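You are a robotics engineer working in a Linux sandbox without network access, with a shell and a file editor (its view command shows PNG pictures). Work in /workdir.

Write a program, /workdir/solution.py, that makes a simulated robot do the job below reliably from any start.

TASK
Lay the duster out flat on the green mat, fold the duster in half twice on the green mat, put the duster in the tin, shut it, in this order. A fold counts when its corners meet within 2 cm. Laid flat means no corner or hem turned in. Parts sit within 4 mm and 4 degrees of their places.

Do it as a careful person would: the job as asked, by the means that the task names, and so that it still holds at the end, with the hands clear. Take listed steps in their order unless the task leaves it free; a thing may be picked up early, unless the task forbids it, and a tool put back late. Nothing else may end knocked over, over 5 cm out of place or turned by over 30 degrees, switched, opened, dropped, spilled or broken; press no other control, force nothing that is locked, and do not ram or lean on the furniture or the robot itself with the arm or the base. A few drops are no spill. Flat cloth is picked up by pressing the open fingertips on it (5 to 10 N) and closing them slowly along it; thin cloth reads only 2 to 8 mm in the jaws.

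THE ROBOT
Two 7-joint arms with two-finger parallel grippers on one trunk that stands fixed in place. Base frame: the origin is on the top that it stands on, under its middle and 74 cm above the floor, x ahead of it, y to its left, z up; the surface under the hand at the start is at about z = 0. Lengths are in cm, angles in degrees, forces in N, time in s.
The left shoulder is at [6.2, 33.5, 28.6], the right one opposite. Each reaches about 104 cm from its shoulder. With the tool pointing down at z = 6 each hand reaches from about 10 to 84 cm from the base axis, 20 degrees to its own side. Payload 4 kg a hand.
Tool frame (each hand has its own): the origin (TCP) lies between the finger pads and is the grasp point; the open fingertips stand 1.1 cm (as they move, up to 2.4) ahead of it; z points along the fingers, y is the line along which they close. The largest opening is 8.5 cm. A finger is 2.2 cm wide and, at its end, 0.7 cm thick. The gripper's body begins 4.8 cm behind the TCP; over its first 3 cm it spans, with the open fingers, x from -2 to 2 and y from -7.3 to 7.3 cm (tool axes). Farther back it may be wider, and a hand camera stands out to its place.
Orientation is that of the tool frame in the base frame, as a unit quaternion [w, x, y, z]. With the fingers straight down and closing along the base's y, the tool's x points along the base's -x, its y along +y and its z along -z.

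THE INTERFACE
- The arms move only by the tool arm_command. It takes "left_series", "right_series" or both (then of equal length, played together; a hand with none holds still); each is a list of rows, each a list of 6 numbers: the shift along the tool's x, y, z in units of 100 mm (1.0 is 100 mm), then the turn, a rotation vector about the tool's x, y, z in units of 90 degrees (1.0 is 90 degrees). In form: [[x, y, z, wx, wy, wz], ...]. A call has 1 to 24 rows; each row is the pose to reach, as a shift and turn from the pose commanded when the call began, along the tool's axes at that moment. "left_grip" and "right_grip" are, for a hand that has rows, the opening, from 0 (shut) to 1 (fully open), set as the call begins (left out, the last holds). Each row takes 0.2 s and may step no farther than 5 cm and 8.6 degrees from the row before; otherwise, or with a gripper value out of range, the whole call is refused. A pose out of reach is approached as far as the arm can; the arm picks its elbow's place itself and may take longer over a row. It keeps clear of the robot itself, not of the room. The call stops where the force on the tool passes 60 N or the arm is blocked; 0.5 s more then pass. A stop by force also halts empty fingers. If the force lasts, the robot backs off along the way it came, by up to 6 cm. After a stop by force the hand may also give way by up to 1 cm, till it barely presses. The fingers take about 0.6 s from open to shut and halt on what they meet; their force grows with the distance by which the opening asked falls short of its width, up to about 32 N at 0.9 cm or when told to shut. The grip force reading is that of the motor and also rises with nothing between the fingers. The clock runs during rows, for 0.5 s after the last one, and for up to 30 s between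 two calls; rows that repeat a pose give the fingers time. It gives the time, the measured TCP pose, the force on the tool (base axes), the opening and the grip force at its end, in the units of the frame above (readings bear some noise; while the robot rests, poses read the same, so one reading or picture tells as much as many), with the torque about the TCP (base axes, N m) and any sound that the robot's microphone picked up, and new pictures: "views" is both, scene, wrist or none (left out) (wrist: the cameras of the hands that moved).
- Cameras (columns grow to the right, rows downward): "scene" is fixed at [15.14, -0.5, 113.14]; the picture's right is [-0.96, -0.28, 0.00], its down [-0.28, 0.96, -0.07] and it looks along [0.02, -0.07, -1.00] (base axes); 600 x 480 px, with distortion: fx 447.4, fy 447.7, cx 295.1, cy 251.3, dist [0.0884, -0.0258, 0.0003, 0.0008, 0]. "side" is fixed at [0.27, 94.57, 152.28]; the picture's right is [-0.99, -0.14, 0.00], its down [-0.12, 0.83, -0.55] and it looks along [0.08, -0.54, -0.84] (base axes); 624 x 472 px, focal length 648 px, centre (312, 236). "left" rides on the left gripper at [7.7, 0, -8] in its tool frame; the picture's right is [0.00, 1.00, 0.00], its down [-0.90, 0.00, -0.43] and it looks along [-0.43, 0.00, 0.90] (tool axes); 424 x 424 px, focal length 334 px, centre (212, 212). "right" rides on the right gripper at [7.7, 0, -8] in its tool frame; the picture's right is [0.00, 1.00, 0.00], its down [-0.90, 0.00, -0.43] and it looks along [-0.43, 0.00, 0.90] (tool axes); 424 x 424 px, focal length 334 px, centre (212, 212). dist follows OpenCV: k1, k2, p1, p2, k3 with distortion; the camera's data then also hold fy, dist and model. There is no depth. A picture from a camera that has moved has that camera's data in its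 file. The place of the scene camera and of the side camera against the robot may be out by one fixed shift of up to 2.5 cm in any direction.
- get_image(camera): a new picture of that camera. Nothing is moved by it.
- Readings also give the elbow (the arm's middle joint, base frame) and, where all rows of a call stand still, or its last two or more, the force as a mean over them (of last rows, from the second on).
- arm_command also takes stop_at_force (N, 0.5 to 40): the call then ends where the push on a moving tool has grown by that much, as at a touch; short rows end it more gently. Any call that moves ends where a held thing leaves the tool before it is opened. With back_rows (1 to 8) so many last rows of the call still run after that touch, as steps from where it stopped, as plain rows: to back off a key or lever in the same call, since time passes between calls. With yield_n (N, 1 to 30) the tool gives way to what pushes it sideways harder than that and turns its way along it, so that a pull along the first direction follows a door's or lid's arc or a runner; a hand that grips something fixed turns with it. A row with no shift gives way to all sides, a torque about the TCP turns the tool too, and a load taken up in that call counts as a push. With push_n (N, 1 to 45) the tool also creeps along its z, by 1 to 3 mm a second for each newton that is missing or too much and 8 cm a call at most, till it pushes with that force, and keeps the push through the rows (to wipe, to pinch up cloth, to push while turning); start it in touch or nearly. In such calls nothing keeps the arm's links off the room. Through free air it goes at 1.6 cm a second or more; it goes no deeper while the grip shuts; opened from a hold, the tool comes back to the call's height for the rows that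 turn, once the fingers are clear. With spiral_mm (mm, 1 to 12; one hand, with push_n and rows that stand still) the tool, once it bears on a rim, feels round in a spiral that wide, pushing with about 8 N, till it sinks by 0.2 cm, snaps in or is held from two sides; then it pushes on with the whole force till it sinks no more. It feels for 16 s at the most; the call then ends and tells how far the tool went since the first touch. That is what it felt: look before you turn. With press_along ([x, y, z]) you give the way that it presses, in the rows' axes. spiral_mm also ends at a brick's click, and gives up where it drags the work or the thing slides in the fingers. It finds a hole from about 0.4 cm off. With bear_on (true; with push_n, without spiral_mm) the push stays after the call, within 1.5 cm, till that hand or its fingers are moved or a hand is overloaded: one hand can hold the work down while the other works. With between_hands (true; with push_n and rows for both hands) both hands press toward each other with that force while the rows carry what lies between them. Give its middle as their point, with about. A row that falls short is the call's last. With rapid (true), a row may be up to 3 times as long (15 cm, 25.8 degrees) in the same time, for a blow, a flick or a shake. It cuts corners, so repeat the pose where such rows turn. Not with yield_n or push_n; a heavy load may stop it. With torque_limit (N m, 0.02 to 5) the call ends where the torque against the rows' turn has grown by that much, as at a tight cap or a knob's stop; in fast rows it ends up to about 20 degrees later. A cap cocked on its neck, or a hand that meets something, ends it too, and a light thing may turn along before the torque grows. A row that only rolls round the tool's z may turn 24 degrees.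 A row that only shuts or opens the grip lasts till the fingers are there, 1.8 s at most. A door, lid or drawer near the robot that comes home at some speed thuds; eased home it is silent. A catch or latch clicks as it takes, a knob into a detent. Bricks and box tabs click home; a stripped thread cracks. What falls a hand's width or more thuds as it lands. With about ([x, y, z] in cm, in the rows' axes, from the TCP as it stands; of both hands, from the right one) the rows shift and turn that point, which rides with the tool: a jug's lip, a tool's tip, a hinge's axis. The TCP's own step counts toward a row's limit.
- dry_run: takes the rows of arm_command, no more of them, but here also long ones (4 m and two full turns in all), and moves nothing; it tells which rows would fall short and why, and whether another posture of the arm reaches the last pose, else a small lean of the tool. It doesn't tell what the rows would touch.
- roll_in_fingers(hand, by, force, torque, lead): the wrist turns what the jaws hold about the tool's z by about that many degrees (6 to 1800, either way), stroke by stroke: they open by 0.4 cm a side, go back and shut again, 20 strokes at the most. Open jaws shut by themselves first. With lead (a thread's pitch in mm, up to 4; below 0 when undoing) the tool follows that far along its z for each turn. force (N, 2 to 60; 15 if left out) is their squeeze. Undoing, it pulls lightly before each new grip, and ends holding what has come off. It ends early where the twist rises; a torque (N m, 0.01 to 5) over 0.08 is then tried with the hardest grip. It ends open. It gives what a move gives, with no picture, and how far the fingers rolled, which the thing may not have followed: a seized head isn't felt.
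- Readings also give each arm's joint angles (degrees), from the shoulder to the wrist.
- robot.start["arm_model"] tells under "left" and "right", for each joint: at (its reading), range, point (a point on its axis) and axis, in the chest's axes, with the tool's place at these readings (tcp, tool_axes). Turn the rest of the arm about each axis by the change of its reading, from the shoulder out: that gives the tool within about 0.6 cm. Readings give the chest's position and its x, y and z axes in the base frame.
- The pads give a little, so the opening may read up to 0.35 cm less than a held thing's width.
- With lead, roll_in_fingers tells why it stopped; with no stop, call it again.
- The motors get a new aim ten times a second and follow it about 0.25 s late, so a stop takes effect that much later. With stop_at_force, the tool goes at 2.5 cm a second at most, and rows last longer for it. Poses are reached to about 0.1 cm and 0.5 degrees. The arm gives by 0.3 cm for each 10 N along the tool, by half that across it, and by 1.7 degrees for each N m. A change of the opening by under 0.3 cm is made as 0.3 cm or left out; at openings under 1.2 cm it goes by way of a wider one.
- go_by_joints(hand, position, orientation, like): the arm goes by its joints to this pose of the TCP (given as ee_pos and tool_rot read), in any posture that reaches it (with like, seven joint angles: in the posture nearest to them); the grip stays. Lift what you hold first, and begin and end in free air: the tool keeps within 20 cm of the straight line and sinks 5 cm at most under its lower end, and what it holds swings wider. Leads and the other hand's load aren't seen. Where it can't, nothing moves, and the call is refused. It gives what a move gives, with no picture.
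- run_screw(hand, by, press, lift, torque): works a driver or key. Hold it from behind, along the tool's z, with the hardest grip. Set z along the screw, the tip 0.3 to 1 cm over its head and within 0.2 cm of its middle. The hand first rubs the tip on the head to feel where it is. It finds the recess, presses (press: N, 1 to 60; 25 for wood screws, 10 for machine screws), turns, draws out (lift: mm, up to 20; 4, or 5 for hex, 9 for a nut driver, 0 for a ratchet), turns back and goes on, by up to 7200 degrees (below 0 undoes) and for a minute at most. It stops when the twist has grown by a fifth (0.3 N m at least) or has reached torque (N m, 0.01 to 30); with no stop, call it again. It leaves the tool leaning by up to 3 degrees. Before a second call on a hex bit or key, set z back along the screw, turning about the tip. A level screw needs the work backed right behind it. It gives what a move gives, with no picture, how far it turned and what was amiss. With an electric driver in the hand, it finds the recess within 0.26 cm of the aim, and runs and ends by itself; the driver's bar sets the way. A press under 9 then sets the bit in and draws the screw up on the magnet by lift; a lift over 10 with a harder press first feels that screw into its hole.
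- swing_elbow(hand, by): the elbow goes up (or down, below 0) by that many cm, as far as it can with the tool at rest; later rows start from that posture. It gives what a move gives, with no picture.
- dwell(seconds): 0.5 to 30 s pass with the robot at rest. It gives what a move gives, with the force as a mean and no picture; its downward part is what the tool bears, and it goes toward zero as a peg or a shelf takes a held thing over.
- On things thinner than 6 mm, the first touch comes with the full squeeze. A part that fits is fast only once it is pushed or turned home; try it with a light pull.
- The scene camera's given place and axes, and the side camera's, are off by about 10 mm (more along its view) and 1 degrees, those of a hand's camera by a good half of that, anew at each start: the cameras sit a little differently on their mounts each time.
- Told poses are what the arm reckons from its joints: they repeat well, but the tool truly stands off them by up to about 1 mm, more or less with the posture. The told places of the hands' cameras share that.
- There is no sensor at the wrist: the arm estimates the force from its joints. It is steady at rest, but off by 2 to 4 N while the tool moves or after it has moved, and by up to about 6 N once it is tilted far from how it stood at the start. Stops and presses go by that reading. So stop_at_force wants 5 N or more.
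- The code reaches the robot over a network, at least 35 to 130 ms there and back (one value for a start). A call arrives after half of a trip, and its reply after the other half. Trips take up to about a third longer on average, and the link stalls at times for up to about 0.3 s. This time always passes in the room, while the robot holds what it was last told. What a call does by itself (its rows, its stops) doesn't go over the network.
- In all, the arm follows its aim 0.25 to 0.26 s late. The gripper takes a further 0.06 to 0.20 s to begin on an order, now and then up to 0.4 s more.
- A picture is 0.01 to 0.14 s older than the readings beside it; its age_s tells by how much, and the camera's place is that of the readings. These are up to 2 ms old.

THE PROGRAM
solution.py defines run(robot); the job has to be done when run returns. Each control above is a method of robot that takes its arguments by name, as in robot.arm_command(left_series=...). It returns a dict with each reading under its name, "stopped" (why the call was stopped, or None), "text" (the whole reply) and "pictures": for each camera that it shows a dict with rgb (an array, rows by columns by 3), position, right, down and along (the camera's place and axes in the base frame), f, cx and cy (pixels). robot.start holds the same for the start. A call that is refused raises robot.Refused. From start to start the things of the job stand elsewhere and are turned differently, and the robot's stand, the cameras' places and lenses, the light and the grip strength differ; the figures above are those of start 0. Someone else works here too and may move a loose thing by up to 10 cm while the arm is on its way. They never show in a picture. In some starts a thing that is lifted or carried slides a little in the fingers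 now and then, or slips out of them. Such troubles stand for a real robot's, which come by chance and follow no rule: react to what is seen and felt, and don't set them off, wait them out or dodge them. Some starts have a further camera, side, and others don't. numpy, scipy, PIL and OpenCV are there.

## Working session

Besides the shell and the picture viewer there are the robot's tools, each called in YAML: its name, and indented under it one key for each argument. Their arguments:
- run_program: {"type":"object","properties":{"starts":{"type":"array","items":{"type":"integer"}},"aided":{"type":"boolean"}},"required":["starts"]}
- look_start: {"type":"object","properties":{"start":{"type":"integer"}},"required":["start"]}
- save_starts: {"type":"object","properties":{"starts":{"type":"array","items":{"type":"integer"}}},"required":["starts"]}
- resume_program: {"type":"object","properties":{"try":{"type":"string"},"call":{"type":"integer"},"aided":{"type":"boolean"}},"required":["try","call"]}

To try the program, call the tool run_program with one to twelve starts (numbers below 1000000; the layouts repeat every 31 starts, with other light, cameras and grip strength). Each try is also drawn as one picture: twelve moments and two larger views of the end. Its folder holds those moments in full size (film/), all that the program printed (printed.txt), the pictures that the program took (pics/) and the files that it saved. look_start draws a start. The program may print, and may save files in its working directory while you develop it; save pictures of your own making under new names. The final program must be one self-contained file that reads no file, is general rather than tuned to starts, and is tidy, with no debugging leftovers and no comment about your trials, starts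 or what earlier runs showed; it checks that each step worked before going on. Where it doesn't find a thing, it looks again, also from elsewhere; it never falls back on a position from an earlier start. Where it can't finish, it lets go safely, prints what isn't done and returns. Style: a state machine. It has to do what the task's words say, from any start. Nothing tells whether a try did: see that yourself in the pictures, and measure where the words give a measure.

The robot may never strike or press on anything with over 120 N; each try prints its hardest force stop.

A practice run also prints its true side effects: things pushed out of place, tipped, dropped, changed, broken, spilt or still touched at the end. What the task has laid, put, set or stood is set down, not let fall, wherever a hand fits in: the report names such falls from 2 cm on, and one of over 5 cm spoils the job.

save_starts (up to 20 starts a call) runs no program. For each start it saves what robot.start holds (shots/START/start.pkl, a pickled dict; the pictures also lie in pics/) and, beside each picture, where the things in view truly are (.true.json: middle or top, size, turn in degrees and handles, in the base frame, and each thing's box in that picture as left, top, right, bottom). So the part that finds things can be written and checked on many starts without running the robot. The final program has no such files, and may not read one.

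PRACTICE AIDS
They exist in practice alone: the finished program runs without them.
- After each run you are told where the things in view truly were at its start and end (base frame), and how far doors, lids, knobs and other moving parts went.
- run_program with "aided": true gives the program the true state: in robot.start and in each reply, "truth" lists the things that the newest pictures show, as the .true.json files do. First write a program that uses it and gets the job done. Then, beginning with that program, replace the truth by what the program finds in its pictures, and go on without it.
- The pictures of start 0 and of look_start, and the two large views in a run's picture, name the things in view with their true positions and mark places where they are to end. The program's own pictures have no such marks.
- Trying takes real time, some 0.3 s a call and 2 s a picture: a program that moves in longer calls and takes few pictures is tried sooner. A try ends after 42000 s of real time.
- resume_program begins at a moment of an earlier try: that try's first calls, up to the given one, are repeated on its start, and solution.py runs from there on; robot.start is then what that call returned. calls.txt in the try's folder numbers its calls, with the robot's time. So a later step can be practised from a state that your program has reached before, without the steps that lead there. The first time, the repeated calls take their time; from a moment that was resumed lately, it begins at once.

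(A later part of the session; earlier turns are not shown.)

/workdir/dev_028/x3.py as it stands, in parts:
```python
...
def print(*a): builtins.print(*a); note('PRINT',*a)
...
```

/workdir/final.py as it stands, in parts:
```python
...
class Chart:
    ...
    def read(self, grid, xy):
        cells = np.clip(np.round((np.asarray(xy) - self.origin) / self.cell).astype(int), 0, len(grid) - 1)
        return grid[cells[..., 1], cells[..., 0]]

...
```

View /workdir/m.png

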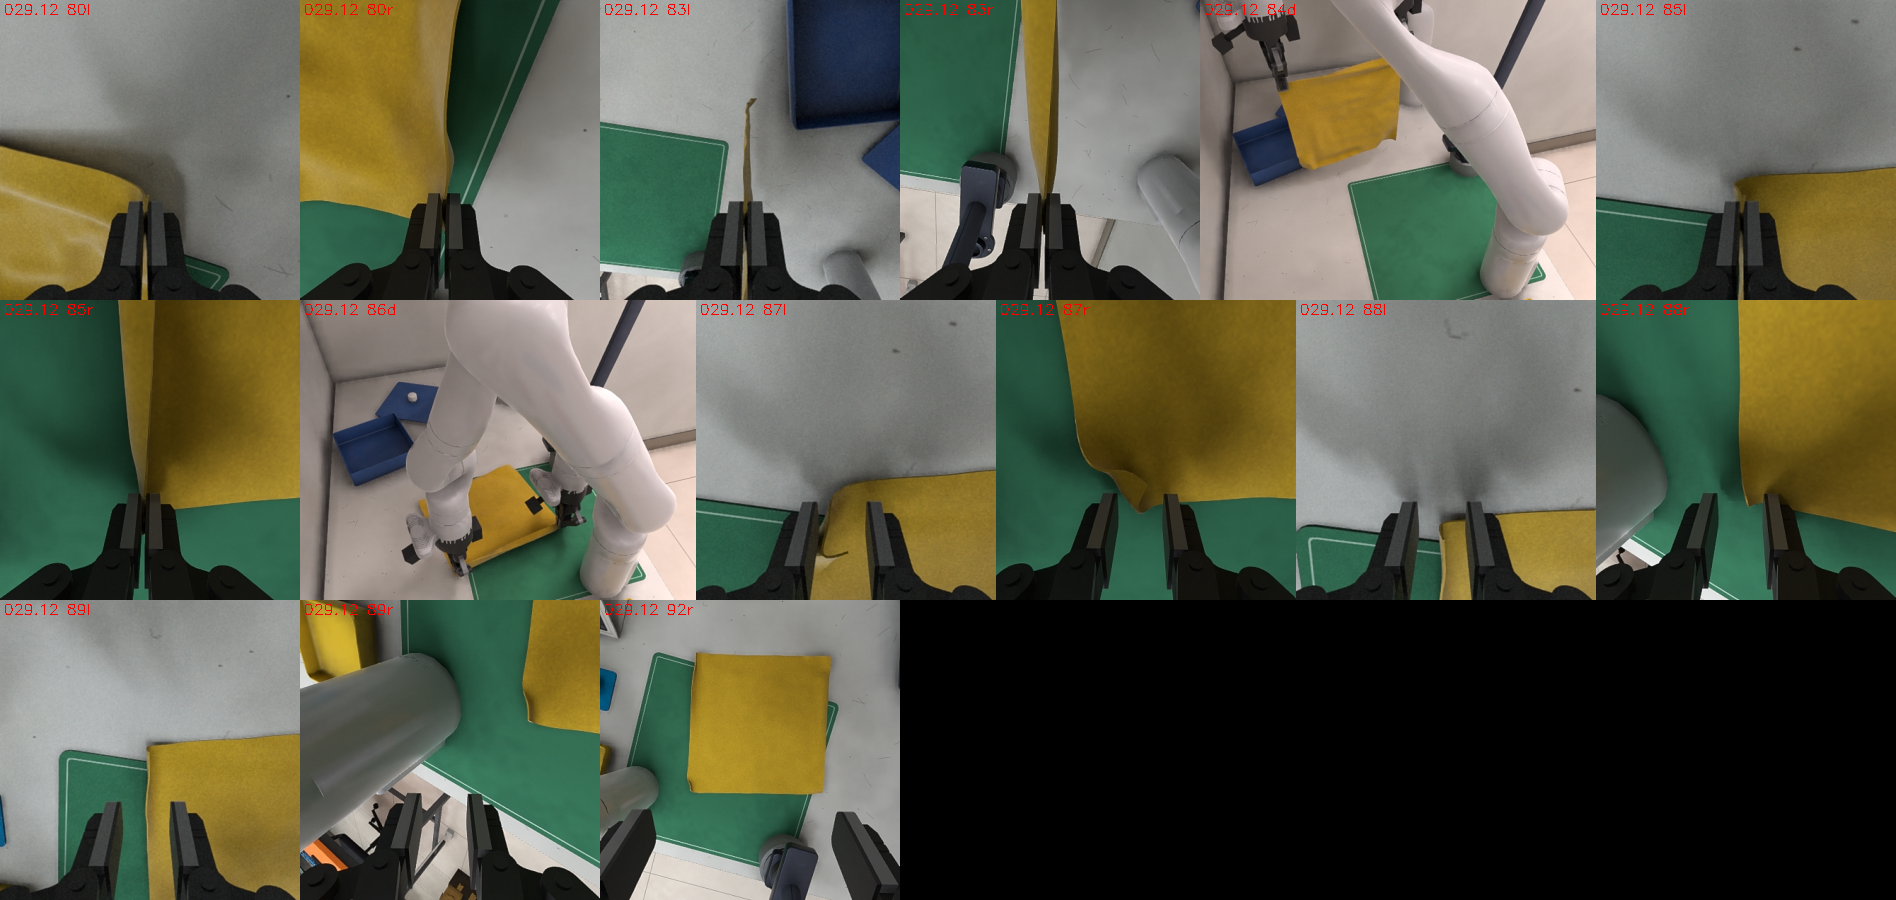

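```bash
cd /workdir && for s in 7 9 10 11 12 13 16 17 18 20 21 22; do grep -n -B7 -A1 "PRINT trouble\|60 N\|passed\|blocked" runs/029_start$s/log.txt | grep -v "  B \|  T " | cut -c1-250 | sed "s/^/$s: /" ; done | head -120
```

```text
7: 454-== pinch [. left [28.4, 7.3, 0.3, -207.7, -1.8, 0.9] 3.60 7.50] -> True
7: 455->> trail [. left 152.34 True]
7: 456-  margin 2.8 at 48 of 52 {'left': [32.0, 30.0, 1.0, -97.0, 8.0, 0.0]}
7: 457-123 arm_ t=274.5 real=1274 {}  
7: 458-    l [26.69, 4.71, 40.28] F [1.5, -0.7, -0.7] w 0.04 41.9 q [4, 9, -59, 84, 9, 90, 122] e [12, 33, 70]
7: 459-124 arm_ t=276.6 real=1290 {} stopped in row 8 (left hand): the held thing left the tool; the commanded pose is now the measured one 
7: 460-    l [23.08, -1.5, 40.26] F [-0.5, 0.7, -1.9] w 0.0 33.2 q [27, 15, -50, 77, 12, 93, 59] e [16, 29, 69]
7: 461:PRINT trouble the duster slipped out of the fingers
7: 462->> let_go [.]
9: 570-154 arm_ t=335.1 real=1847 {'left_grip': 0.6823529411764706}  
9: 571-    l [32.69, 25.97, 3.63] F [-1.4, 3.2, -1.9] w 5.75 0.1 q [7, 30, -13, 138, 35, 15, 61] e [27, 31, 65]
9: 572-  margin 0.6 at 5 of 6 {'left': [33.0, 26.0, -1.0, -113.0, -1.0, -2.0]}
9: 573-155 arm_ t=336.8 real=1860 {'stop_at_force': 5} stopped in row 5 (left hand): the force on the tool changed by as much as was asked; the commanded pose now li 
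9: 574-    l [32.66, 25.92, 2.15] F [0.5, -0.1, 0.3] w 5.75 0.1 q [10, 33, -9, 138, 37, 12, 59] e [29, 30, 64]
9: 575-156 arm_ t=337.9 real=1869 {'push_n': 3.0}  
9: 576-    l [32.62, 25.93, 2.12] F [0.5, 0.9, 4.8] w 5.81 1.7 q [10, 33, -9, 138, 37, 12, 58] e [29, 30, 64]
9: 577:157 arm_ t=338.9 real=1878 {'left_grip': 0.16470588235294117, 'push_n': 3.0} stopped in row 1 (left hand): the force on the tool passed its limit at 60 N (the readings are from after the  ['stops so far: 1, the hardest at 60 N']
9: 578-    l [32.29, 26.0, 2.68] F [1.1, -2.2, 2.9] w 1.4 0.5 q [8, 32, -11, 138, 36, 12, 59] e [28, 30, 64]
9: 579:158 arm_ t=340.1 real=1892 {'left_grip': 0.0, 'push_n': 2.0}  ['stops so far: 1, the hardest at 60 N']
9: 580-    l [32.26, 26.0, 2.67] F [3.3, 1.7, 2.1] w 0.27 7.3 q [8, 32, -11, 138, 36, 13, 59] e [28, 30, 64]
9: 581:159 arm_ t=340.9 real=1899 {}  ['stops so far: 1, the hardest at 60 N']
9: 582-    l [32.05, 25.97, 3.13] F [-1.8, 2.5, -1.1] w 0.27 7.2 q [7, 31, -13, 138, 35, 14, 60] e [28, 31, 65]
9: 583:160 arm_ t=341.9 real=1907 {'left_grip': 0.0}  ['stops so far: 1, the hardest at 60 N']
9: 584-    l [32.07, 25.96, 3.12] F [-1.9, 2.5, -1.1] w 0.27 7.5 q [7, 31, -13, 138, 35, 15, 60] e [28, 31, 65]
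9: 585-== pinch [. left [32.7, 26.0, 0.3, -112.6, -0.8, -1.8] 5.80 4.00] -> True
9: 586:161 arm_ t=343.1 real=1920 {'views': 'both'}  ['stops so far: 1, the hardest at 60 N']
9: 587-    l [32.28, 25.48, 7.29] F [1.3, 0.7, -2.7] w 0.27 6.8 q [-4, 25, -25, 136, 27, 24, 68] e [23, 35, 67]
9: 588-    r [40.64, 4.63, 7.32] F [0.0, -1.3, -1.7] w 0.24 41.6 q [20, 53, -48, 90, 45, 58, 92] e [37, -22, 55]
9: 592-  margin 2.4 at 7 of 39 {'left': [42.0, -4.0, 35.0, -125.0, 0.0, 0.0], 'right': [20.0, -8.0, 35.0, -35.0, 0.0, 0.0]}
9: 593:162 arm_ t=347.9 real=1983 {}  ['stops so far: 1, the hardest at 60 N']
9: 594-    l [32.3, 25.53, 34.82] F [-1.9, 2.6, -2.4] w 0.27 6.7 q [-3, -5, -17, 103, -2, 82, 10] e [2, 33, 70]
9: 595-    r [40.82, 4.65, 34.82] F [0.1, -0.2, -0.7] w 0.19 41.6 q [33, 31, -28, 61, 14, 92, 10] e [24, -22, 65]
9: 596:163 arm_ t=352.3 real=2039 {'views': 'both'}  ['stops so far: 1, the hardest at 60 N']
9: 597-    l [41.8, -4.47, 37.15] F [-2.6, 2.4, -2.0] w 0.27 6.3 q [31, 33, -33, 54, 17, 97, 68] e [26, 22, 64]
9: 598-    r [19.65, -8.23, 37.16] F [1.9, 1.0, -1.4] w 0.19 41.6 q [41, -4, -18, 98, -1, 86, -94] e [4, -35, 71]
9: 602->> stretch [Pair(c0.0 along10 {left:Tip([33.1, 27.6] -113 q0.89) right:Tip([42.2, 3.1] 174 q0.25)} {left:[32.6, 26.3, 0.3, -112.6, -0.8, -1.8] right:[40.8, 3.3, 0.3, 173.8, -2.0, 0.2]}) 26.50]
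9: 603-  margin 6.2 at 11 of 12 {'left': [46.0, -4.0, 35.0, -125.0, 0.0, -1.0]}
9: 604:164 arm_ t=355.0 real=2070 {'stop_at_force': 5} stopped in row 10 (left hand): the force on the tool changed by as much as was asked; the commanded pose now l ['stops so far: 1, the hardest at 60 N']
9: 605-    l [44.43, -3.96, 37.12] F [-2.9, -0.8, -1.7] w 0.27 6.7 q [30, 35, -32, 50, 18, 99, 71] e [27, 22, 63]
9: 606-   span 25.02
9: 607:165 arm_ t=356.1 real=2084 {'views': 'both'}  ['stops so far: 1, the hardest at 60 N']
9: 608-    l [42.92, -4.11, 33.36] F [-0.7, 0.4, -1.9] w 0.27 7.0 q [29, 33, -33, 61, 17, 90, 68] e [26, 23, 64]
9: --
9: 613-166 get_ t=None real=2087 {'camera': 'side'}  ['taken']
9: 617-  margin 2.2 at 18 of 19 {'left': [35.0, 24.0, 2.0, -125.0, 0.0, 0.0], 'right': [11.0, 20.0, 2.0, -35.0, 0.0, 0.0]}
9: 618:167 arm_ t=360.7 real=2140 {'views': 'both'}  ['stops so far: 1, the hardest at 60 N']
9: 619-    l [35.25, 23.86, 4.47] F [-3.2, -0.9, -1.0] w 0.27 7.0 q [1, 32, -21, 131, 30, 22, 78] e [28, 33, 65]
9: --
9: 624-168 get_ t=None real=2143 {'camera': 'side'}  ['taken']
9: 628->> release [Pair(c0.0 along10 {left:Tip([33.1, 27.6] -113 q0.89) right:Tip([42.2, 3.1] 174 q0.25)} {left:[32.6, 26.3, 0.3, -112.6, -0.8, -1.8] right:[40.8, 3.3, 0.3, 173.8, -2.0, 0.2]}) 3.50 1.50 1.00]
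9: 629:169 arm_ t=362.5 real=2160 {'views': 'both', 'left_grip': 0.27058823529411763, 'right_grip': 0.27058823529411763}  ['stops so far: 1, the hardest at 60 N']
9: 630-    l [35.27, 23.83, 4.49] F [-0.8, 0.7, -0.7] w 2.27 0.1 q [1, 32, -21, 131, 30, 22, 78] e [28, 33, 65]
9: 631-    r [10.53, 19.66, 4.39] F [0.7, 0.5, 0.1] w 2.32 0.1 q [75, 48, -17, 88, 18, 47, -134] e [15, -3, 57]
9: 635:170 arm_ t=364.0 real=2173 {'views': 'both'}  ['stops so far: 1, the hardest at 60 N']
9: 636-    l [36.21, 27.65, 3.5] F [-1.0, -1.5, -2.1] w 2.27 0.0 q [-6, 33, -20, 132, 33, 20, 82] e [29, 36, 64]
9: 637-    r [8.44, 22.33, 3.32] F [2.1, -1.1, 0.0] w 2.32 0.0 q [79, 45, -12, 101, 22, 20, -141] e [12, -4, 59]
9: 641:171 arm_ t=365.3 real=2184 {'views': 'both'}  ['stops so far: 1, the hardest at 60 N']
9: 642-    l [36.12, 27.5, 13.48] F [-1.9, 2.1, -4.3] w 2.27 0.1 q [-19, 19, -37, 126, 18, 40, 96] e [19, 38, 68]
9: 643-    r [8.8, 21.96, 13.29] F [0.0, -1.6, -0.7] w 2.32 0.1 q [60, 36, -31, 106, 18, 21, -132] e [19, -12, 63]
9: 647-STATE spread after call 171
9: 648-  margin 1.5 at 12 of 39 {'left': [20.0, 62.0, 26.0, 60.0, 0.0, 0.0]}
9: 649:172 arm_ t=371.4 real=2197 {}  ['stops so far: 1, the hardest at 60 N']
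9: 650-    l [28.02, 44.05, 20.56] F [2.2, 0.4, -1.8] w 2.27 0.1 q [-15, -6, 14, 134, -2, 45, 74] e [2, 32, 70]
9: 651:173 arm_ t=375.8 real=2206 {}  ['stops so far: 1, the hardest at 60 N']
9: 652-    l [20.0, 62.05, 28.21] F [0.5, 0.1, -3.5] w 2.27 0.1 q [-36, 4, 31, 108, -2, 69, 7] e [8, 35, 70]
9: 653-  margin 3.9 at 0 of 8 {'right': [20.0, 15.0, 36.0, -15.0, -19.0, 5.0]}
9: 654:174 arm_ t=378.1 real=2211 {'right_grip': 1.0}  ['stops so far: 1, the hardest at 60 N']
9: 655-    r [19.11, 15.12, 37.85] F [-0.4, -1.1, -0.3] w 8.48 0.1 q [73, 30, -27, 60, 32, 99, -109] e [13, -14, 65]
9: 656:175 arm_ t=378.9 real=2214 {'views': 'wrist'}  ['stops so far: 1, the hardest at 60 N']
9: 657-    r [19.11, 15.14, 37.8] F [-0.5, -1.5, 0.0] w 8.48 0.0 q [73, 30, -27, 60, 32, 99, -109] e [13, -13, 65]
9: --
9: 664-   cand F Pair(c138.5 along203 {left:Tip([9.7, 18.2] 36 q0.31) right:Tip([34.3, 28.5] -130 q0.94)} {left:[11.0, 19.3, 0.8, -8.8, 25.7, -4.0] right:[33.2, 27.2, 0.8, 104.8, 6.7, -25.1]}) {left:31.36 right:-72.26}
9: 665-   cand F Pair(c0.1 along200 {left:Tip([17.6, -0.1] 64 q0.54) right:Tip([43.4, 9.3] 166 q0.97)} {left:[18.4, 1.5, 0.3, 18.6, 1.9, 0.6] right:[41.7, 9.7, 0.3, 211.4, -1.7, -1.0]}) {left:1.44 right:-11.37}
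9: 666->> F
9: 667->> lay Pair(c0.1 along200 {left:Tip([17.6, -0.1] 64 q0.54) right:Tip([43.4, 9.3] 166 q0.97)} {left:[18.4, 1.5, 0.3, 18.6, 1.9, 0.6] right:[41.7, 9.7, 0.3, 211.4, -1.7, -1.0]})
9: 668->> take [Pair(c0.1 along200 {left:Tip([17.6, -0.1] 64 q0.54) right:Tip([43.4, 9.3] 166 q0.97)} {left:[18.4, 1.5, 0.3, 18.6, 1.9, 0.6] right:[41.7, 9.7, 0.3, 211.4, -1.7, -1.0]})]
9: 669->> take [. right [41.7, 9.7, 0.3, 211.4, -1.7, -1.0] Tip([43.4, 9.3] 166 q0.97) [1.70 4.00 7.00 True 45]]
9: 670-  margin 3.6 at 31 of 32 {'right': [46.0, 12.0, 11.0, 211.0, -2.0, -1.0]}
9: 671:176 arm_ t=382.9 real=2223 {'right_grip': 0.47058823529411764}  ['stops so far: 1, the hardest at 60 N']
9: 672-    r [32.55, 13.76, 25.79] F [1.1, -0.1, -0.4] w 4.05 0.0 q [40, 40, -52, 73, 42, 83, 7] e [27, -16, 61]
9: 673:177 arm_ t=386.8 real=2231 {'right_grip': 0.47058823529411764}  ['stops so far: 1, the hardest at 60 N']
9: 674-    r [45.88, 12.24, 13.67] F [1.9, 0.4, 0.6] w 4.05 0.0 q [22, 65, -71, 66, 61, 83, 129] e [41, -19, 47]
9: 675:178 arm_ t=387.6 real=2234 {'views': 'wrist'}  ['stops so far: 1, the hardest at 60 N']
9: 676-    r [45.88, 12.24, 13.68] F [1.7, 0.5, 0.4] w 4.05 0.1 q [22, 65, -71, 66, 61, 83, 128] e [41, -20, 47]
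9: 680-== hover [. right [41.7, 9.7, 0.3, 211.4, -1.7, -1.0] 4.00] -> Outline(a0.103 open0.60 [Tip([43.5, 9.4] 167 q0.99)])
9: 681:179 arm_ t=389.6 real=2238 {'right_grip': 0.47058823529411764}  ['stops so far: 1, the hardest at 60 N']
9: 682-    r [41.8, 9.63, 3.58] F [-0.1, -0.2, 0.8] w 4.05 0.1 q [20, 69, -67, 83, 67, 70, 117] e [43, -21, 44]
9: 683:180 arm_ t=391.1 real=2248 {'stop_at_force': 5} stopped in row 5 (right hand): the force on the tool changed by as much as was asked; the commanded pose now l ['stops so far: 1, the hardest at 60 N']
9: 684-    r [41.76, 9.77, 2.41] F [0.8, -0.6, 1.3] w 4.05 0.1 q [20, 70, -66, 83, 68, 69, 117] e [43, -20, 44]
9: 685:181 arm_ t=392.1 real=2256 {'push_n': 7.8}  ['stops so far: 1, the hardest at 60 N']
9: 686-    r [41.75, 9.82, 2.35] F [0.0, -0.4, 7.7] w 4.05 0.7 q [20, 70, -66, 83, 68, 69, 116] e [43, -20, 44]
9: 687:182 arm_ t=393.8 real=2268 {'right_grip': 0.16470588235294117, 'push_n': 7.8}  ['stops so far: 1, the hardest at 60 N']
9: 688-    r [41.7, 9.99, 2.56] F [0.8, 0.4, 7.7] w 1.35 1.4 q [20, 70, -66, 83, 67, 69, 117] e [43, -20, 44]
9: 689:183 arm_ t=395.5 real=2284 {'right_grip': 0.0, 'push_n': 3.8}  ['stops so far: 1, the hardest at 60 N']
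9: 690-    r [41.67, 9.76, 2.57] F [0.1, 0.2, 3.8] w 0.24 42.2 q [20, 70, -66, 83, 67, 69, 116] e [43, -21, 44]
9: 691:184 arm_ t=396.3 real=2292 {}  ['stops so far: 1, the hardest at 60 N']
9: 692-    r [41.57, 9.62, 2.89] F [0.5, -0.4, 0.0] w 0.24 42.3 q [20, 69, -66, 83, 67, 69, 116] e [43, -21, 44]
9: 693-== pinch [. right [41.8, 9.8, 0.3, 211.4, -1.7, -1.0] 4.00 7.00] -> True
9: 694:185 arm_ t=397.1 real=2299 {}  ['stops so far: 1, the hardest at 60 N']
9: 695-    r [41.07, 9.44, 3.31] F [1.1, -0.1, 0.7] w 0.24 42.2 q [20, 69, -66, 84, 67, 69, 116] e [43, -21, 44]
9: 696->> take [. left [18.4, 1.5, 0.3, 18.6, 1.9, 0.6] Tip([17.6, -0.1] 64 q0.54) [1.70 4.00 7.00 True -45]]
9: 697-  margin 2.5 at 12 of 21 {'left': [14.0, -0.0, 11.0, 19.0, 2.0, 1.0]}
9: 698:186 arm_ t=403.0 real=2351 {'left_grip': 0.47058823529411764}  ['stops so far: 1, the hardest at 60 N']
9: 699-    l [13.74, -0.08, 13.61] F [-2.9, 1.4, -3.0] w 4.0 0.1 q [46, 24, -38, 120, 18, 42, -113] e [18, 22, 67]
9: 700:187 arm_ t=403.8 real=2358 {'views': 'wrist'}  ['stops so far: 1, the hardest at 60 N']
9: 701-    l [13.74, -0.09, 13.6] F [-2.9, 1.5, -3.0] w 4.0 0.0 q [46, 24, -38, 120, 18, 42, -113] e [18, 22, 67]
9: 705-== hover [. left [18.4, 1.5, 0.3, 18.6, 1.9, 0.6] 4.00] -> Outline(a0.092 open0.67 [Tip([17.7, -0.1] 64 q0.91)])
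9: 706:188 arm_ t=405.6 real=2374 {'left_grip': 0.47058823529411764}  ['stops so far: 1, the hardest at 60 N']
9: 707-    l [18.58, 1.44, 3.66] F [-1.2, 1.8, -2.6] w 4.0 0.1 q [48, 36, -26, 125, 32, 25, -117] e [23, 15, 63]
9: 708:189 arm_ t=407.1 real=2386 {'stop_at_force': 5} stopped in row 4 (left hand): the force on the tool changed by as much as was asked; the commanded pose now li ['stops so far: 1, the hardest at 60 N']
9: 709-    l [18.52, 1.42, 2.59] F [-2.4, 2.8, 0.1] w 4.0 0.0 q [49, 37, -23, 126, 32, 23, -118] e [23, 14, 62]
9: 710:190 arm_ t=408.1 real=2395 {'push_n': 6.0}  ['stops so far: 1, the hardest at 60 N']
9: 711-    l [18.53, 1.4, 2.56] F [-2.9, 3.3, 8.4] w 4.05 1.9 q [50, 37, -23, 126, 32, 23, -118] e [23, 14, 62]
9: 712:191 arm_ t=409.8 real=2409 {'left_grip': 0.16470588235294117, 'push_n': 6.0}  ['stops so far: 1, the hardest at 60 N']
9: 713-    l [18.43, 1.67, 2.75] F [-0.9, 7.5, 5.7] w 1.27 4.0 q [49, 37, -24, 126, 32, 23, -117] e [23, 14, 62]
9: 714:192 arm_ t=411.5 real=2422 {'left_grip': 0.0, 'push_n': 2.0}  ['stops so far: 1, the hardest at 60 N']
9: 715-    l [18.58, 1.58, 2.79] F [-2.9, 2.8, 2.8] w 0.92 37.1 q [49, 37, -24, 126, 32, 23, -117] e [23, 14, 62]
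9: 716:193 arm_ t=412.3 real=2430 {}  ['stops so far: 1, the hardest at 60 N']
9: 717-    l [18.7, 1.47, 3.3] F [0.8, 0.3, -3.5] w 0.92 37.3 q [48, 36, -25, 126, 32, 24, -116] e [23, 15, 63]
9: 718-== pinch [. left [18.4, 1.4, 0.3, 18.6, 1.9, 0.6] 4.00 7.00] -> True
```

```bash
cd /workdir && cat > t11.py <<'E'
import re,glob,sys
for f in sorted(glob.glob(f'runs/{sys.argv[1]}_start*/log.txt')):
    L=open(f).read().split('\n'); out=[]
    for i,l in enumerate(L):
        if l.startswith('== pinch'):
            h=l.split()[3][0]
            bef=[re.search(r' w (\S+) (\S+)',x).groups() for x in L[max(0,i-12):i] if x.startswith('    '+h+' ')][-3:]
            aft=[re.search(r' w (\S+) (\S+)',x).groups() for x in L[i:i+70] if x.startswith('    '+h+' ')][:1]
            out.append('/'.join(str(round(float(b[1]))) for b in bef[1:]+aft)+f'({bef[-1][0]})')
    print(f[14:-8],' '.join(out))
E
python3 t11.py 029; for s in 12 13 20 22; do grep -B3 "PRINT trouble" runs/029_start$s/log.txt | grep -v "  B \|  T " | cut -c1-210 | sed "s/^/$s: /" ; done
```

```text
10 7/7/8(0.21) 6/6/6(0.29) 39/39/39(0.25) 10/10/11(0.32) 39/39/39(0.21) 39/39/38(0.21) 35/34/34(0.76) 39/39/39(0.21) 39/39/38(0.25) 29/29/0(0.0) 39/39/39(0.29)
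11 33/32/33(0.16) 5/5/4(0.29) 28/28/28(0.76) 33/33/32(0.2) 29/26/0(0.0) 26/27/0(0.0) 33/32/32(0.2) 3/29/29(0.24) 7/7/8(0.29) 32/33/33(0.2) 33/32/33(0.2)
12 1/27/0(0.0) 33/33/33(0.2) 33/33/32(0.25) 3/32/33(0.25) 7/6/6(0.25) 33/33/32(0.2) 5/5/0(0.15) 27/27/0(0.0) 26/27/0(0.0) 33/33/33(0.07) 12/12/12(0.35) 33/32/33(0.25) 6/6/6(0.25) 27/21/33(0.53)
13 25/24/0(0.0) 7/7/6(0.24) 31/31/31(0.24) 5/31/31(0.15) 31/30/31(0.24) 28/28/0(0.0) 3/2/0(0.15) 30/30/30(0.24) 27/25/0(0.0) 31/31/25(0.04) 30/31/31(0.24)
16 29/29/0(0.0) 36/36/36(0.15) 36/35/35(0.15) 24/25/24(0.84) 36/36/36(0.23) 36/36/36(0.19) 36/36/36(0.19) 35/36/35(0.19) 36/36/36(0.19) 36/18/36(0.34)
17 8/8/8(0.23) 40/40/40(0.2) 40/40/40(0.2) 40/40/40(0.2) 40/40/40(0.16) 17/17/16(0.29) 40/40/40(0.29) 40/40/39(0.2) 40/40/40(0.2)
18 6/5/6(0.24) 25/25/24(0.16) 25/24/24(0.24) 2/25/25(0.16) 6/6/6(0.29) 24/25/25(0.24) 3/3/3(0.51) 25/25/24(0.24) 25/24/25(0.16)
20 29/30/0(0.0) 37/37/36(0.09) 4/4/4(0.28) 37/37/37(0.19) 37/37/37(0.19) 37/37/36(0.25) 7/37/38(0.25) 37/37/36(0.25) 7/7/7(0.4) 7/37/37(0.25) 18/37/37(0.47) 37/37/37(0.19)
21 34/34/35(0.22) 35/35/35(0.25) 33/33/33(0.14) 9/9/8(0.29) 31/28/0(0.0) 28/28/0(0.0) 35/35/35(0.22) 35/35/35(0.22) 35/35/35(0.22) 35/35/35(0.25) 34/35/35(0.29) 17/17/17(0.29) 34/35/34(0.32)
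22 6/5/6(0.39) 44/44/44(0.21) 44/44/44(0.21) 44/44/44(0.21) 44/43/44(0.21) 35/36/0(0.0) 6/44/44(0.23) 14/16/15(0.36) 37/29/28(0.65) 43/44/44(0.23)
7 41/42/41(0.16) 43/42/41(0.2) 42/42/42(0.23) 42/42/42(0.04) 8/8/8(0.31) 42/42/42(0.23) 42/41/42(0.16) 41/42/42(0.2) 42/42/42(0.23) 42/42/42(0.2)
9 34/34/0(0.0) 42/42/42(0.16) 42/42/42(0.19) 42/42/41(0.08) 12/11/12(0.24) 5/6/41(0.43) 42/42/42(0.24) 7/8/7(0.27) 42/42/42(0.24) 37/37/37(0.92)
12:   margin 2.5 at 14 of 53 {'left': [32.0, 30.0, 1.0, -97.0, 8.0, 0.0]}
12: 183 arm_ t=382.1 real=1789 {} stopped in row 13 (left hand): the held thing left the tool; the commanded pose is now the measured one 
12:     l [27.93, 5.8, 34.89] F [1.6, -0.6, -2.4] w 0.0 0.2 q [13, 6, -43, 94, 5, 80, 161] e [10, 33, 70]
12: PRINT trouble the duster slipped out of the fingers
12: --
12:     l [32.72, -0.35, 40.28] F [-0.1, -1.9, -0.1] w 0.05 32.7 q [21, 20, -45, 71, 14, 93, -27] e [19, 29, 68]
12: 219 arm_ t=451.9 real=2144 {} stopped in row 10 (left hand): the held thing left the tool; the commanded pose is now the measured one 
12:     l [25.16, -3.43, 40.32] F [1.1, 0.9, -0.9] w 0.0 27.1 q [40, 16, -32, 73, 8, 93, -106] e [15, 26, 69]
12: PRINT trouble the duster slipped out of the fingers
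13: PRINT trouble the hands were stopped on their way
13: --
13: PRINT trouble the duster slipped out of the fingers
13: --
13: >> take [. left [8.0, 0.7, 0.7, 52.5, 12.2, 15.9] Tip([7.4, -0.6] 62 q0.92) [1.40 5.80 4.00 True 0]]
13: 267 go_b t=509.9 real=2599 {'hand': 'left', 'position': [6.9780878086296125, -0.6759751271800506, 18.161293027807588]}  
13:     l [6.95, -0.69, 18.13] F [1.0, 0.6, 0.4] w 2.48 0.1 q [69, 7, -5, 130, -28, 34, -104] e [8, 28, 70]
13: PRINT trouble there is no room for the arms
20:     r [32.12, 29.37, 3.65] F [-0.9, 1.3, 0.0] w 0.4 6.7 q [51, 75, -59, 48, 59, 77, 132] e [32, -2, 40]
20: >> take [. left [23.2, 14.7, 0.8, -3.2, 26.0, -1.4] Tip([22.0, 13.6] 42 q0.87) [1.70 4.00 7.00 True -45]]
20: 204 go_by_joints REFUSED it found no way there; nothing moved
20: PRINT trouble the left hand does not get through
22:     r [33.57, 6.39, 3.85] F [-1.8, 1.1, 0.6] w 0.36 14.6 q [50, 50, 0, 85, -9, 58, 111] e [27, -9, 56]
22: >> take [. left [23.9, 0.3, 0.4, 79.7, -0.7, -3.9] Tip([23.6, -1.1] 80 q0.90) [1.40 5.80 4.00 True 0]]
22: 203 go_by_joints REFUSED it found no way there; nothing moved
22: PRINT trouble the left hand does not get through
22: --
22: PRINT trouble the hands were stopped on their way
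```

```bash
cd /workdir && cat > t12.py <<'E'
import re,glob,sys
rows=[]
for f in sorted(glob.glob(f'runs/{sys.argv[1]}_start*/log.txt')):
    L=open(f).read().split('\n')
    for i,l in enumerate(L):
        if "_grip': 0.1647" in l and 'push_n' in l:
            seq=[];t=[]
            for x in L[i:i+9]:
                m=re.search(r'F \[(.*?)\] w (\S+) (\S+)',x)
                if m: seq.append((eval(m[1]),float(m[2]),float(m[3])))
                m=re.search(r' t=(\S+)',x)
                if m: t.append(float(m[1]))
            rows.append((seq[2][2]<18,f[14:-8],seq[0][1:],seq[0][0][2],seq[1][1:],seq[1][0][2],seq[2][1:],round(t[1]-t[0],1)))
for r in sorted(rows)[::3]:
    if not r[0]: print(*r)
for r in sorted(rows):
    if r[0]: print(*r)
E
python3 t12.py 029
```

```text
False 10 (1.23, 0.4) 3.2 (0.25, 38.8) 1.4 (0.25, 38.7) 1.2
False 10 (1.41, 0.0) 5.8 (0.29, 38.8) 4.9 (0.29, 39.1) 1.2
False 10 (1.44, 2.6) 8.8 (0.21, 38.9) 4.8 (0.21, 38.7) 1.2
False 11 (1.32, 0.7) 3.1 (0.0, 26.5) 9.7 (0.0, 26.6) 1.2
False 11 (1.4, 0.7) 2.5 (0.0, 29.4) 3.0 (0.0, 26.4) 1.2
False 11 (1.44, 1.7) 4.7 (0.79, 28.2) 5.6 (0.76, 27.6) 1.2
False 12 (1.15, 0.2) 6.0 (0.2, 1.1) 3.0 (0.0, 26.7) 1.2
False 12 (1.25, 1.6) 4.5 (0.2, 32.7) 4.6 (0.2, 33.1) 1.2
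False 12 (1.27, 1.7) 10.0 (0.07, 32.6) 3.0 (0.07, 32.8) 1.2
False 13 (1.2, 0.7) 3.6 (0.0, 27.3) 5.2 (0.0, 25.2) 1.1
False 13 (1.36, 0.3) 7.8 (0.0, 25.2) 2.0 (0.0, 24.5) 1.1
False 13 (1.4, 1.2) 5.1 (0.6, 5.2) 4.6 (0.15, 31.1) 1.2
False 16 (1.18, 3.5) 5.8 (0.84, 24.5) 6.2 (0.84, 24.6) 1.2
False 16 (1.29, 0.0) 6.8 (0.15, 36.2) 3.5 (0.15, 35.3) 1.2
False 16 (1.33, 2.3) 4.9 (0.23, 36.1) 5.7 (0.23, 35.8) 1.2
False 17 (1.28, 0.1) 3.4 (0.2, 39.9) 6.2 (0.2, 39.5) 1.2
False 17 (1.37, 1.1) 4.4 (0.2, 40.2) 3.3 (0.2, 39.6) 1.2
False 17 (1.44, 0.4) 4.8 (0.2, 39.8) 2.2 (0.2, 39.8) 1.2
False 18 (1.41, 0.6) 1.9 (0.24, 24.7) 2.0 (0.24, 24.4) 1.2
False 18 (1.47, 3.0) 6.0 (0.24, 25.2) 1.7 (0.24, 24.8) 1.7
False 20 (1.33, 0.9) 2.7 (0.4, 7.2) 3.4 (0.25, 36.9) 1.1
False 20 (1.36, 1.5) 6.9 (0.09, 37.1) 2.5 (0.09, 36.7) 1.2
False 20 (1.43, 2.4) 7.2 (0.25, 36.7) 1.6 (0.25, 36.6) 1.2
False 21 (1.19, 0.1) 4.6 (0.0, 28.3) 3.4 (0.0, 28.1) 1.6
False 21 (1.4, 0.3) 3.6 (0.0, 31.0) 0.0 (0.0, 28.2) 1.6
False 21 (1.44, 1.4) 5.0 (0.14, 32.9) 1.2 (0.14, 33.3) 1.7
False 21 (1.48, 2.7) 7.5 (0.32, 34.9) 11.1 (0.25, 34.8) 1.2
False 22 (1.4, 0.2) 6.5 (0.23, 43.4) 1.5 (0.23, 44.1) 1.2
False 22 (1.43, 0.3) 1.2 (0.21, 43.7) 3.7 (0.21, 43.7) 1.3
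False 7 (1.21, 0.1) 2.7 (0.2, 41.4) 0.0 (0.2, 41.8) 1.6
False 7 (1.33, 0.4) 7.4 (0.2, 42.6) 5.3 (0.2, 41.8) 1.2
False 7 (1.4, 0.0) 10.7 (0.2, 42.0) 5.6 (0.2, 41.6) 1.2
False 9 (1.27, 4.0) 5.7 (0.92, 37.1) 2.8 (0.92, 37.3) 1.7
False 9 (1.4, 0.1) 6.2 (0.19, 41.6) 5.4 (0.19, 41.5) 1.2
False 9 (1.43, 0.4) 1.1 (0.08, 42.3) 2.2 (0.08, 42.5) 1.2
True 10 (1.08, 1.5) 6.1 (0.32, 10.6) 1.9 (0.32, 10.5) 1.1
True 10 (1.27, 0.6) 2.6 (0.29, 6.4) 1.8 (0.29, 6.5) 1.1
True 10 (1.37, 0.2) 8.5 (0.21, 7.1) 2.7 (0.21, 7.3) 1.1
True 11 (1.15, 0.5) 6.0 (0.29, 4.7) 5.1 (0.29, 4.8) 1.1
True 11 (1.32, 2.8) 6.7 (0.29, 7.9) 3.2 (0.29, 7.4) 1.1
True 12 (1.15, 0.1) 5.7 (0.25, 6.5) 4.8 (0.25, 6.6) 1.2
True 12 (1.27, 2.6) 9.4 (0.15, 4.7) 3.1 (0.15, 4.6) 1.2
True 12 (1.4, 0.1) 5.7 (0.25, 6.2) 4.8 (0.25, 5.7) 1.1
True 12 (1.45, 0.8) 8.1 (0.35, 12.0) 4.0 (0.35, 12.1) 1.2
True 13 (1.25, 1.6) 9.9 (0.24, 6.3) 4.5 (0.24, 6.8) 1.2
True 13 (1.32, 0.7) 7.4 (0.15, 2.3) 5.6 (0.15, 2.6) 1.6
True 16 (1.29, 1.5) 7.8 (0.91, 35.7) 5.1 (0.34, 17.7) 1.3
True 17 (1.31, 0.7) 9.9 (0.23, 8.4) 5.2 (0.23, 8.3) 1.7
True 17 (1.48, 2.6) 7.2 (0.29, 16.7) 3.2 (0.29, 17.0) 1.3
True 18 (1.2, 0.8) 6.3 (0.29, 5.7) 2.3 (0.29, 6.0) 1.2
True 18 (1.25, 0.9) 7.5 (0.24, 6.2) 3.0 (0.24, 6.3) 1.2
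True 18 (1.28, 1.5) 2.6 (0.56, 4.6) 2.0 (0.51, 3.1) 1.2
True 20 (1.21, 0.3) 3.5 (0.28, 3.9) 2.8 (0.28, 3.6) 1.2
True 20 (1.49, 2.4) 7.2 (0.43, 7.9) 3.6 (0.4, 7.1) 1.2
True 21 (1.22, 1.7) 6.0 (0.29, 8.9) 4.7 (0.29, 9.2) 1.7
True 21 (1.48, 2.6) 8.1 (0.29, 17.1) 4.9 (0.29, 17.1) 1.2
True 22 (1.35, 1.4) 3.1 (0.36, 14.8) 2.1 (0.36, 14.4) 1.2
True 22 (1.35, 1.9) 6.9 (0.39, 6.5) 4.3 (0.39, 5.9) 1.2
True 7 (1.36, 1.4) 5.5 (0.31, 8.1) 6.3 (0.31, 8.2) 1.1
True 9 (1.19, 1.1) 9.4 (0.24, 11.9) 5.4 (0.24, 11.6) 1.7
True 9 (1.35, 3.1) 8.2 (0.76, 18.1) 2.4 (0.43, 5.3) 1.2
True 9 (1.4, 0.5) 2.9 (0.27, 7.3) 2.1 (0.27, 7.2) 1.2
```

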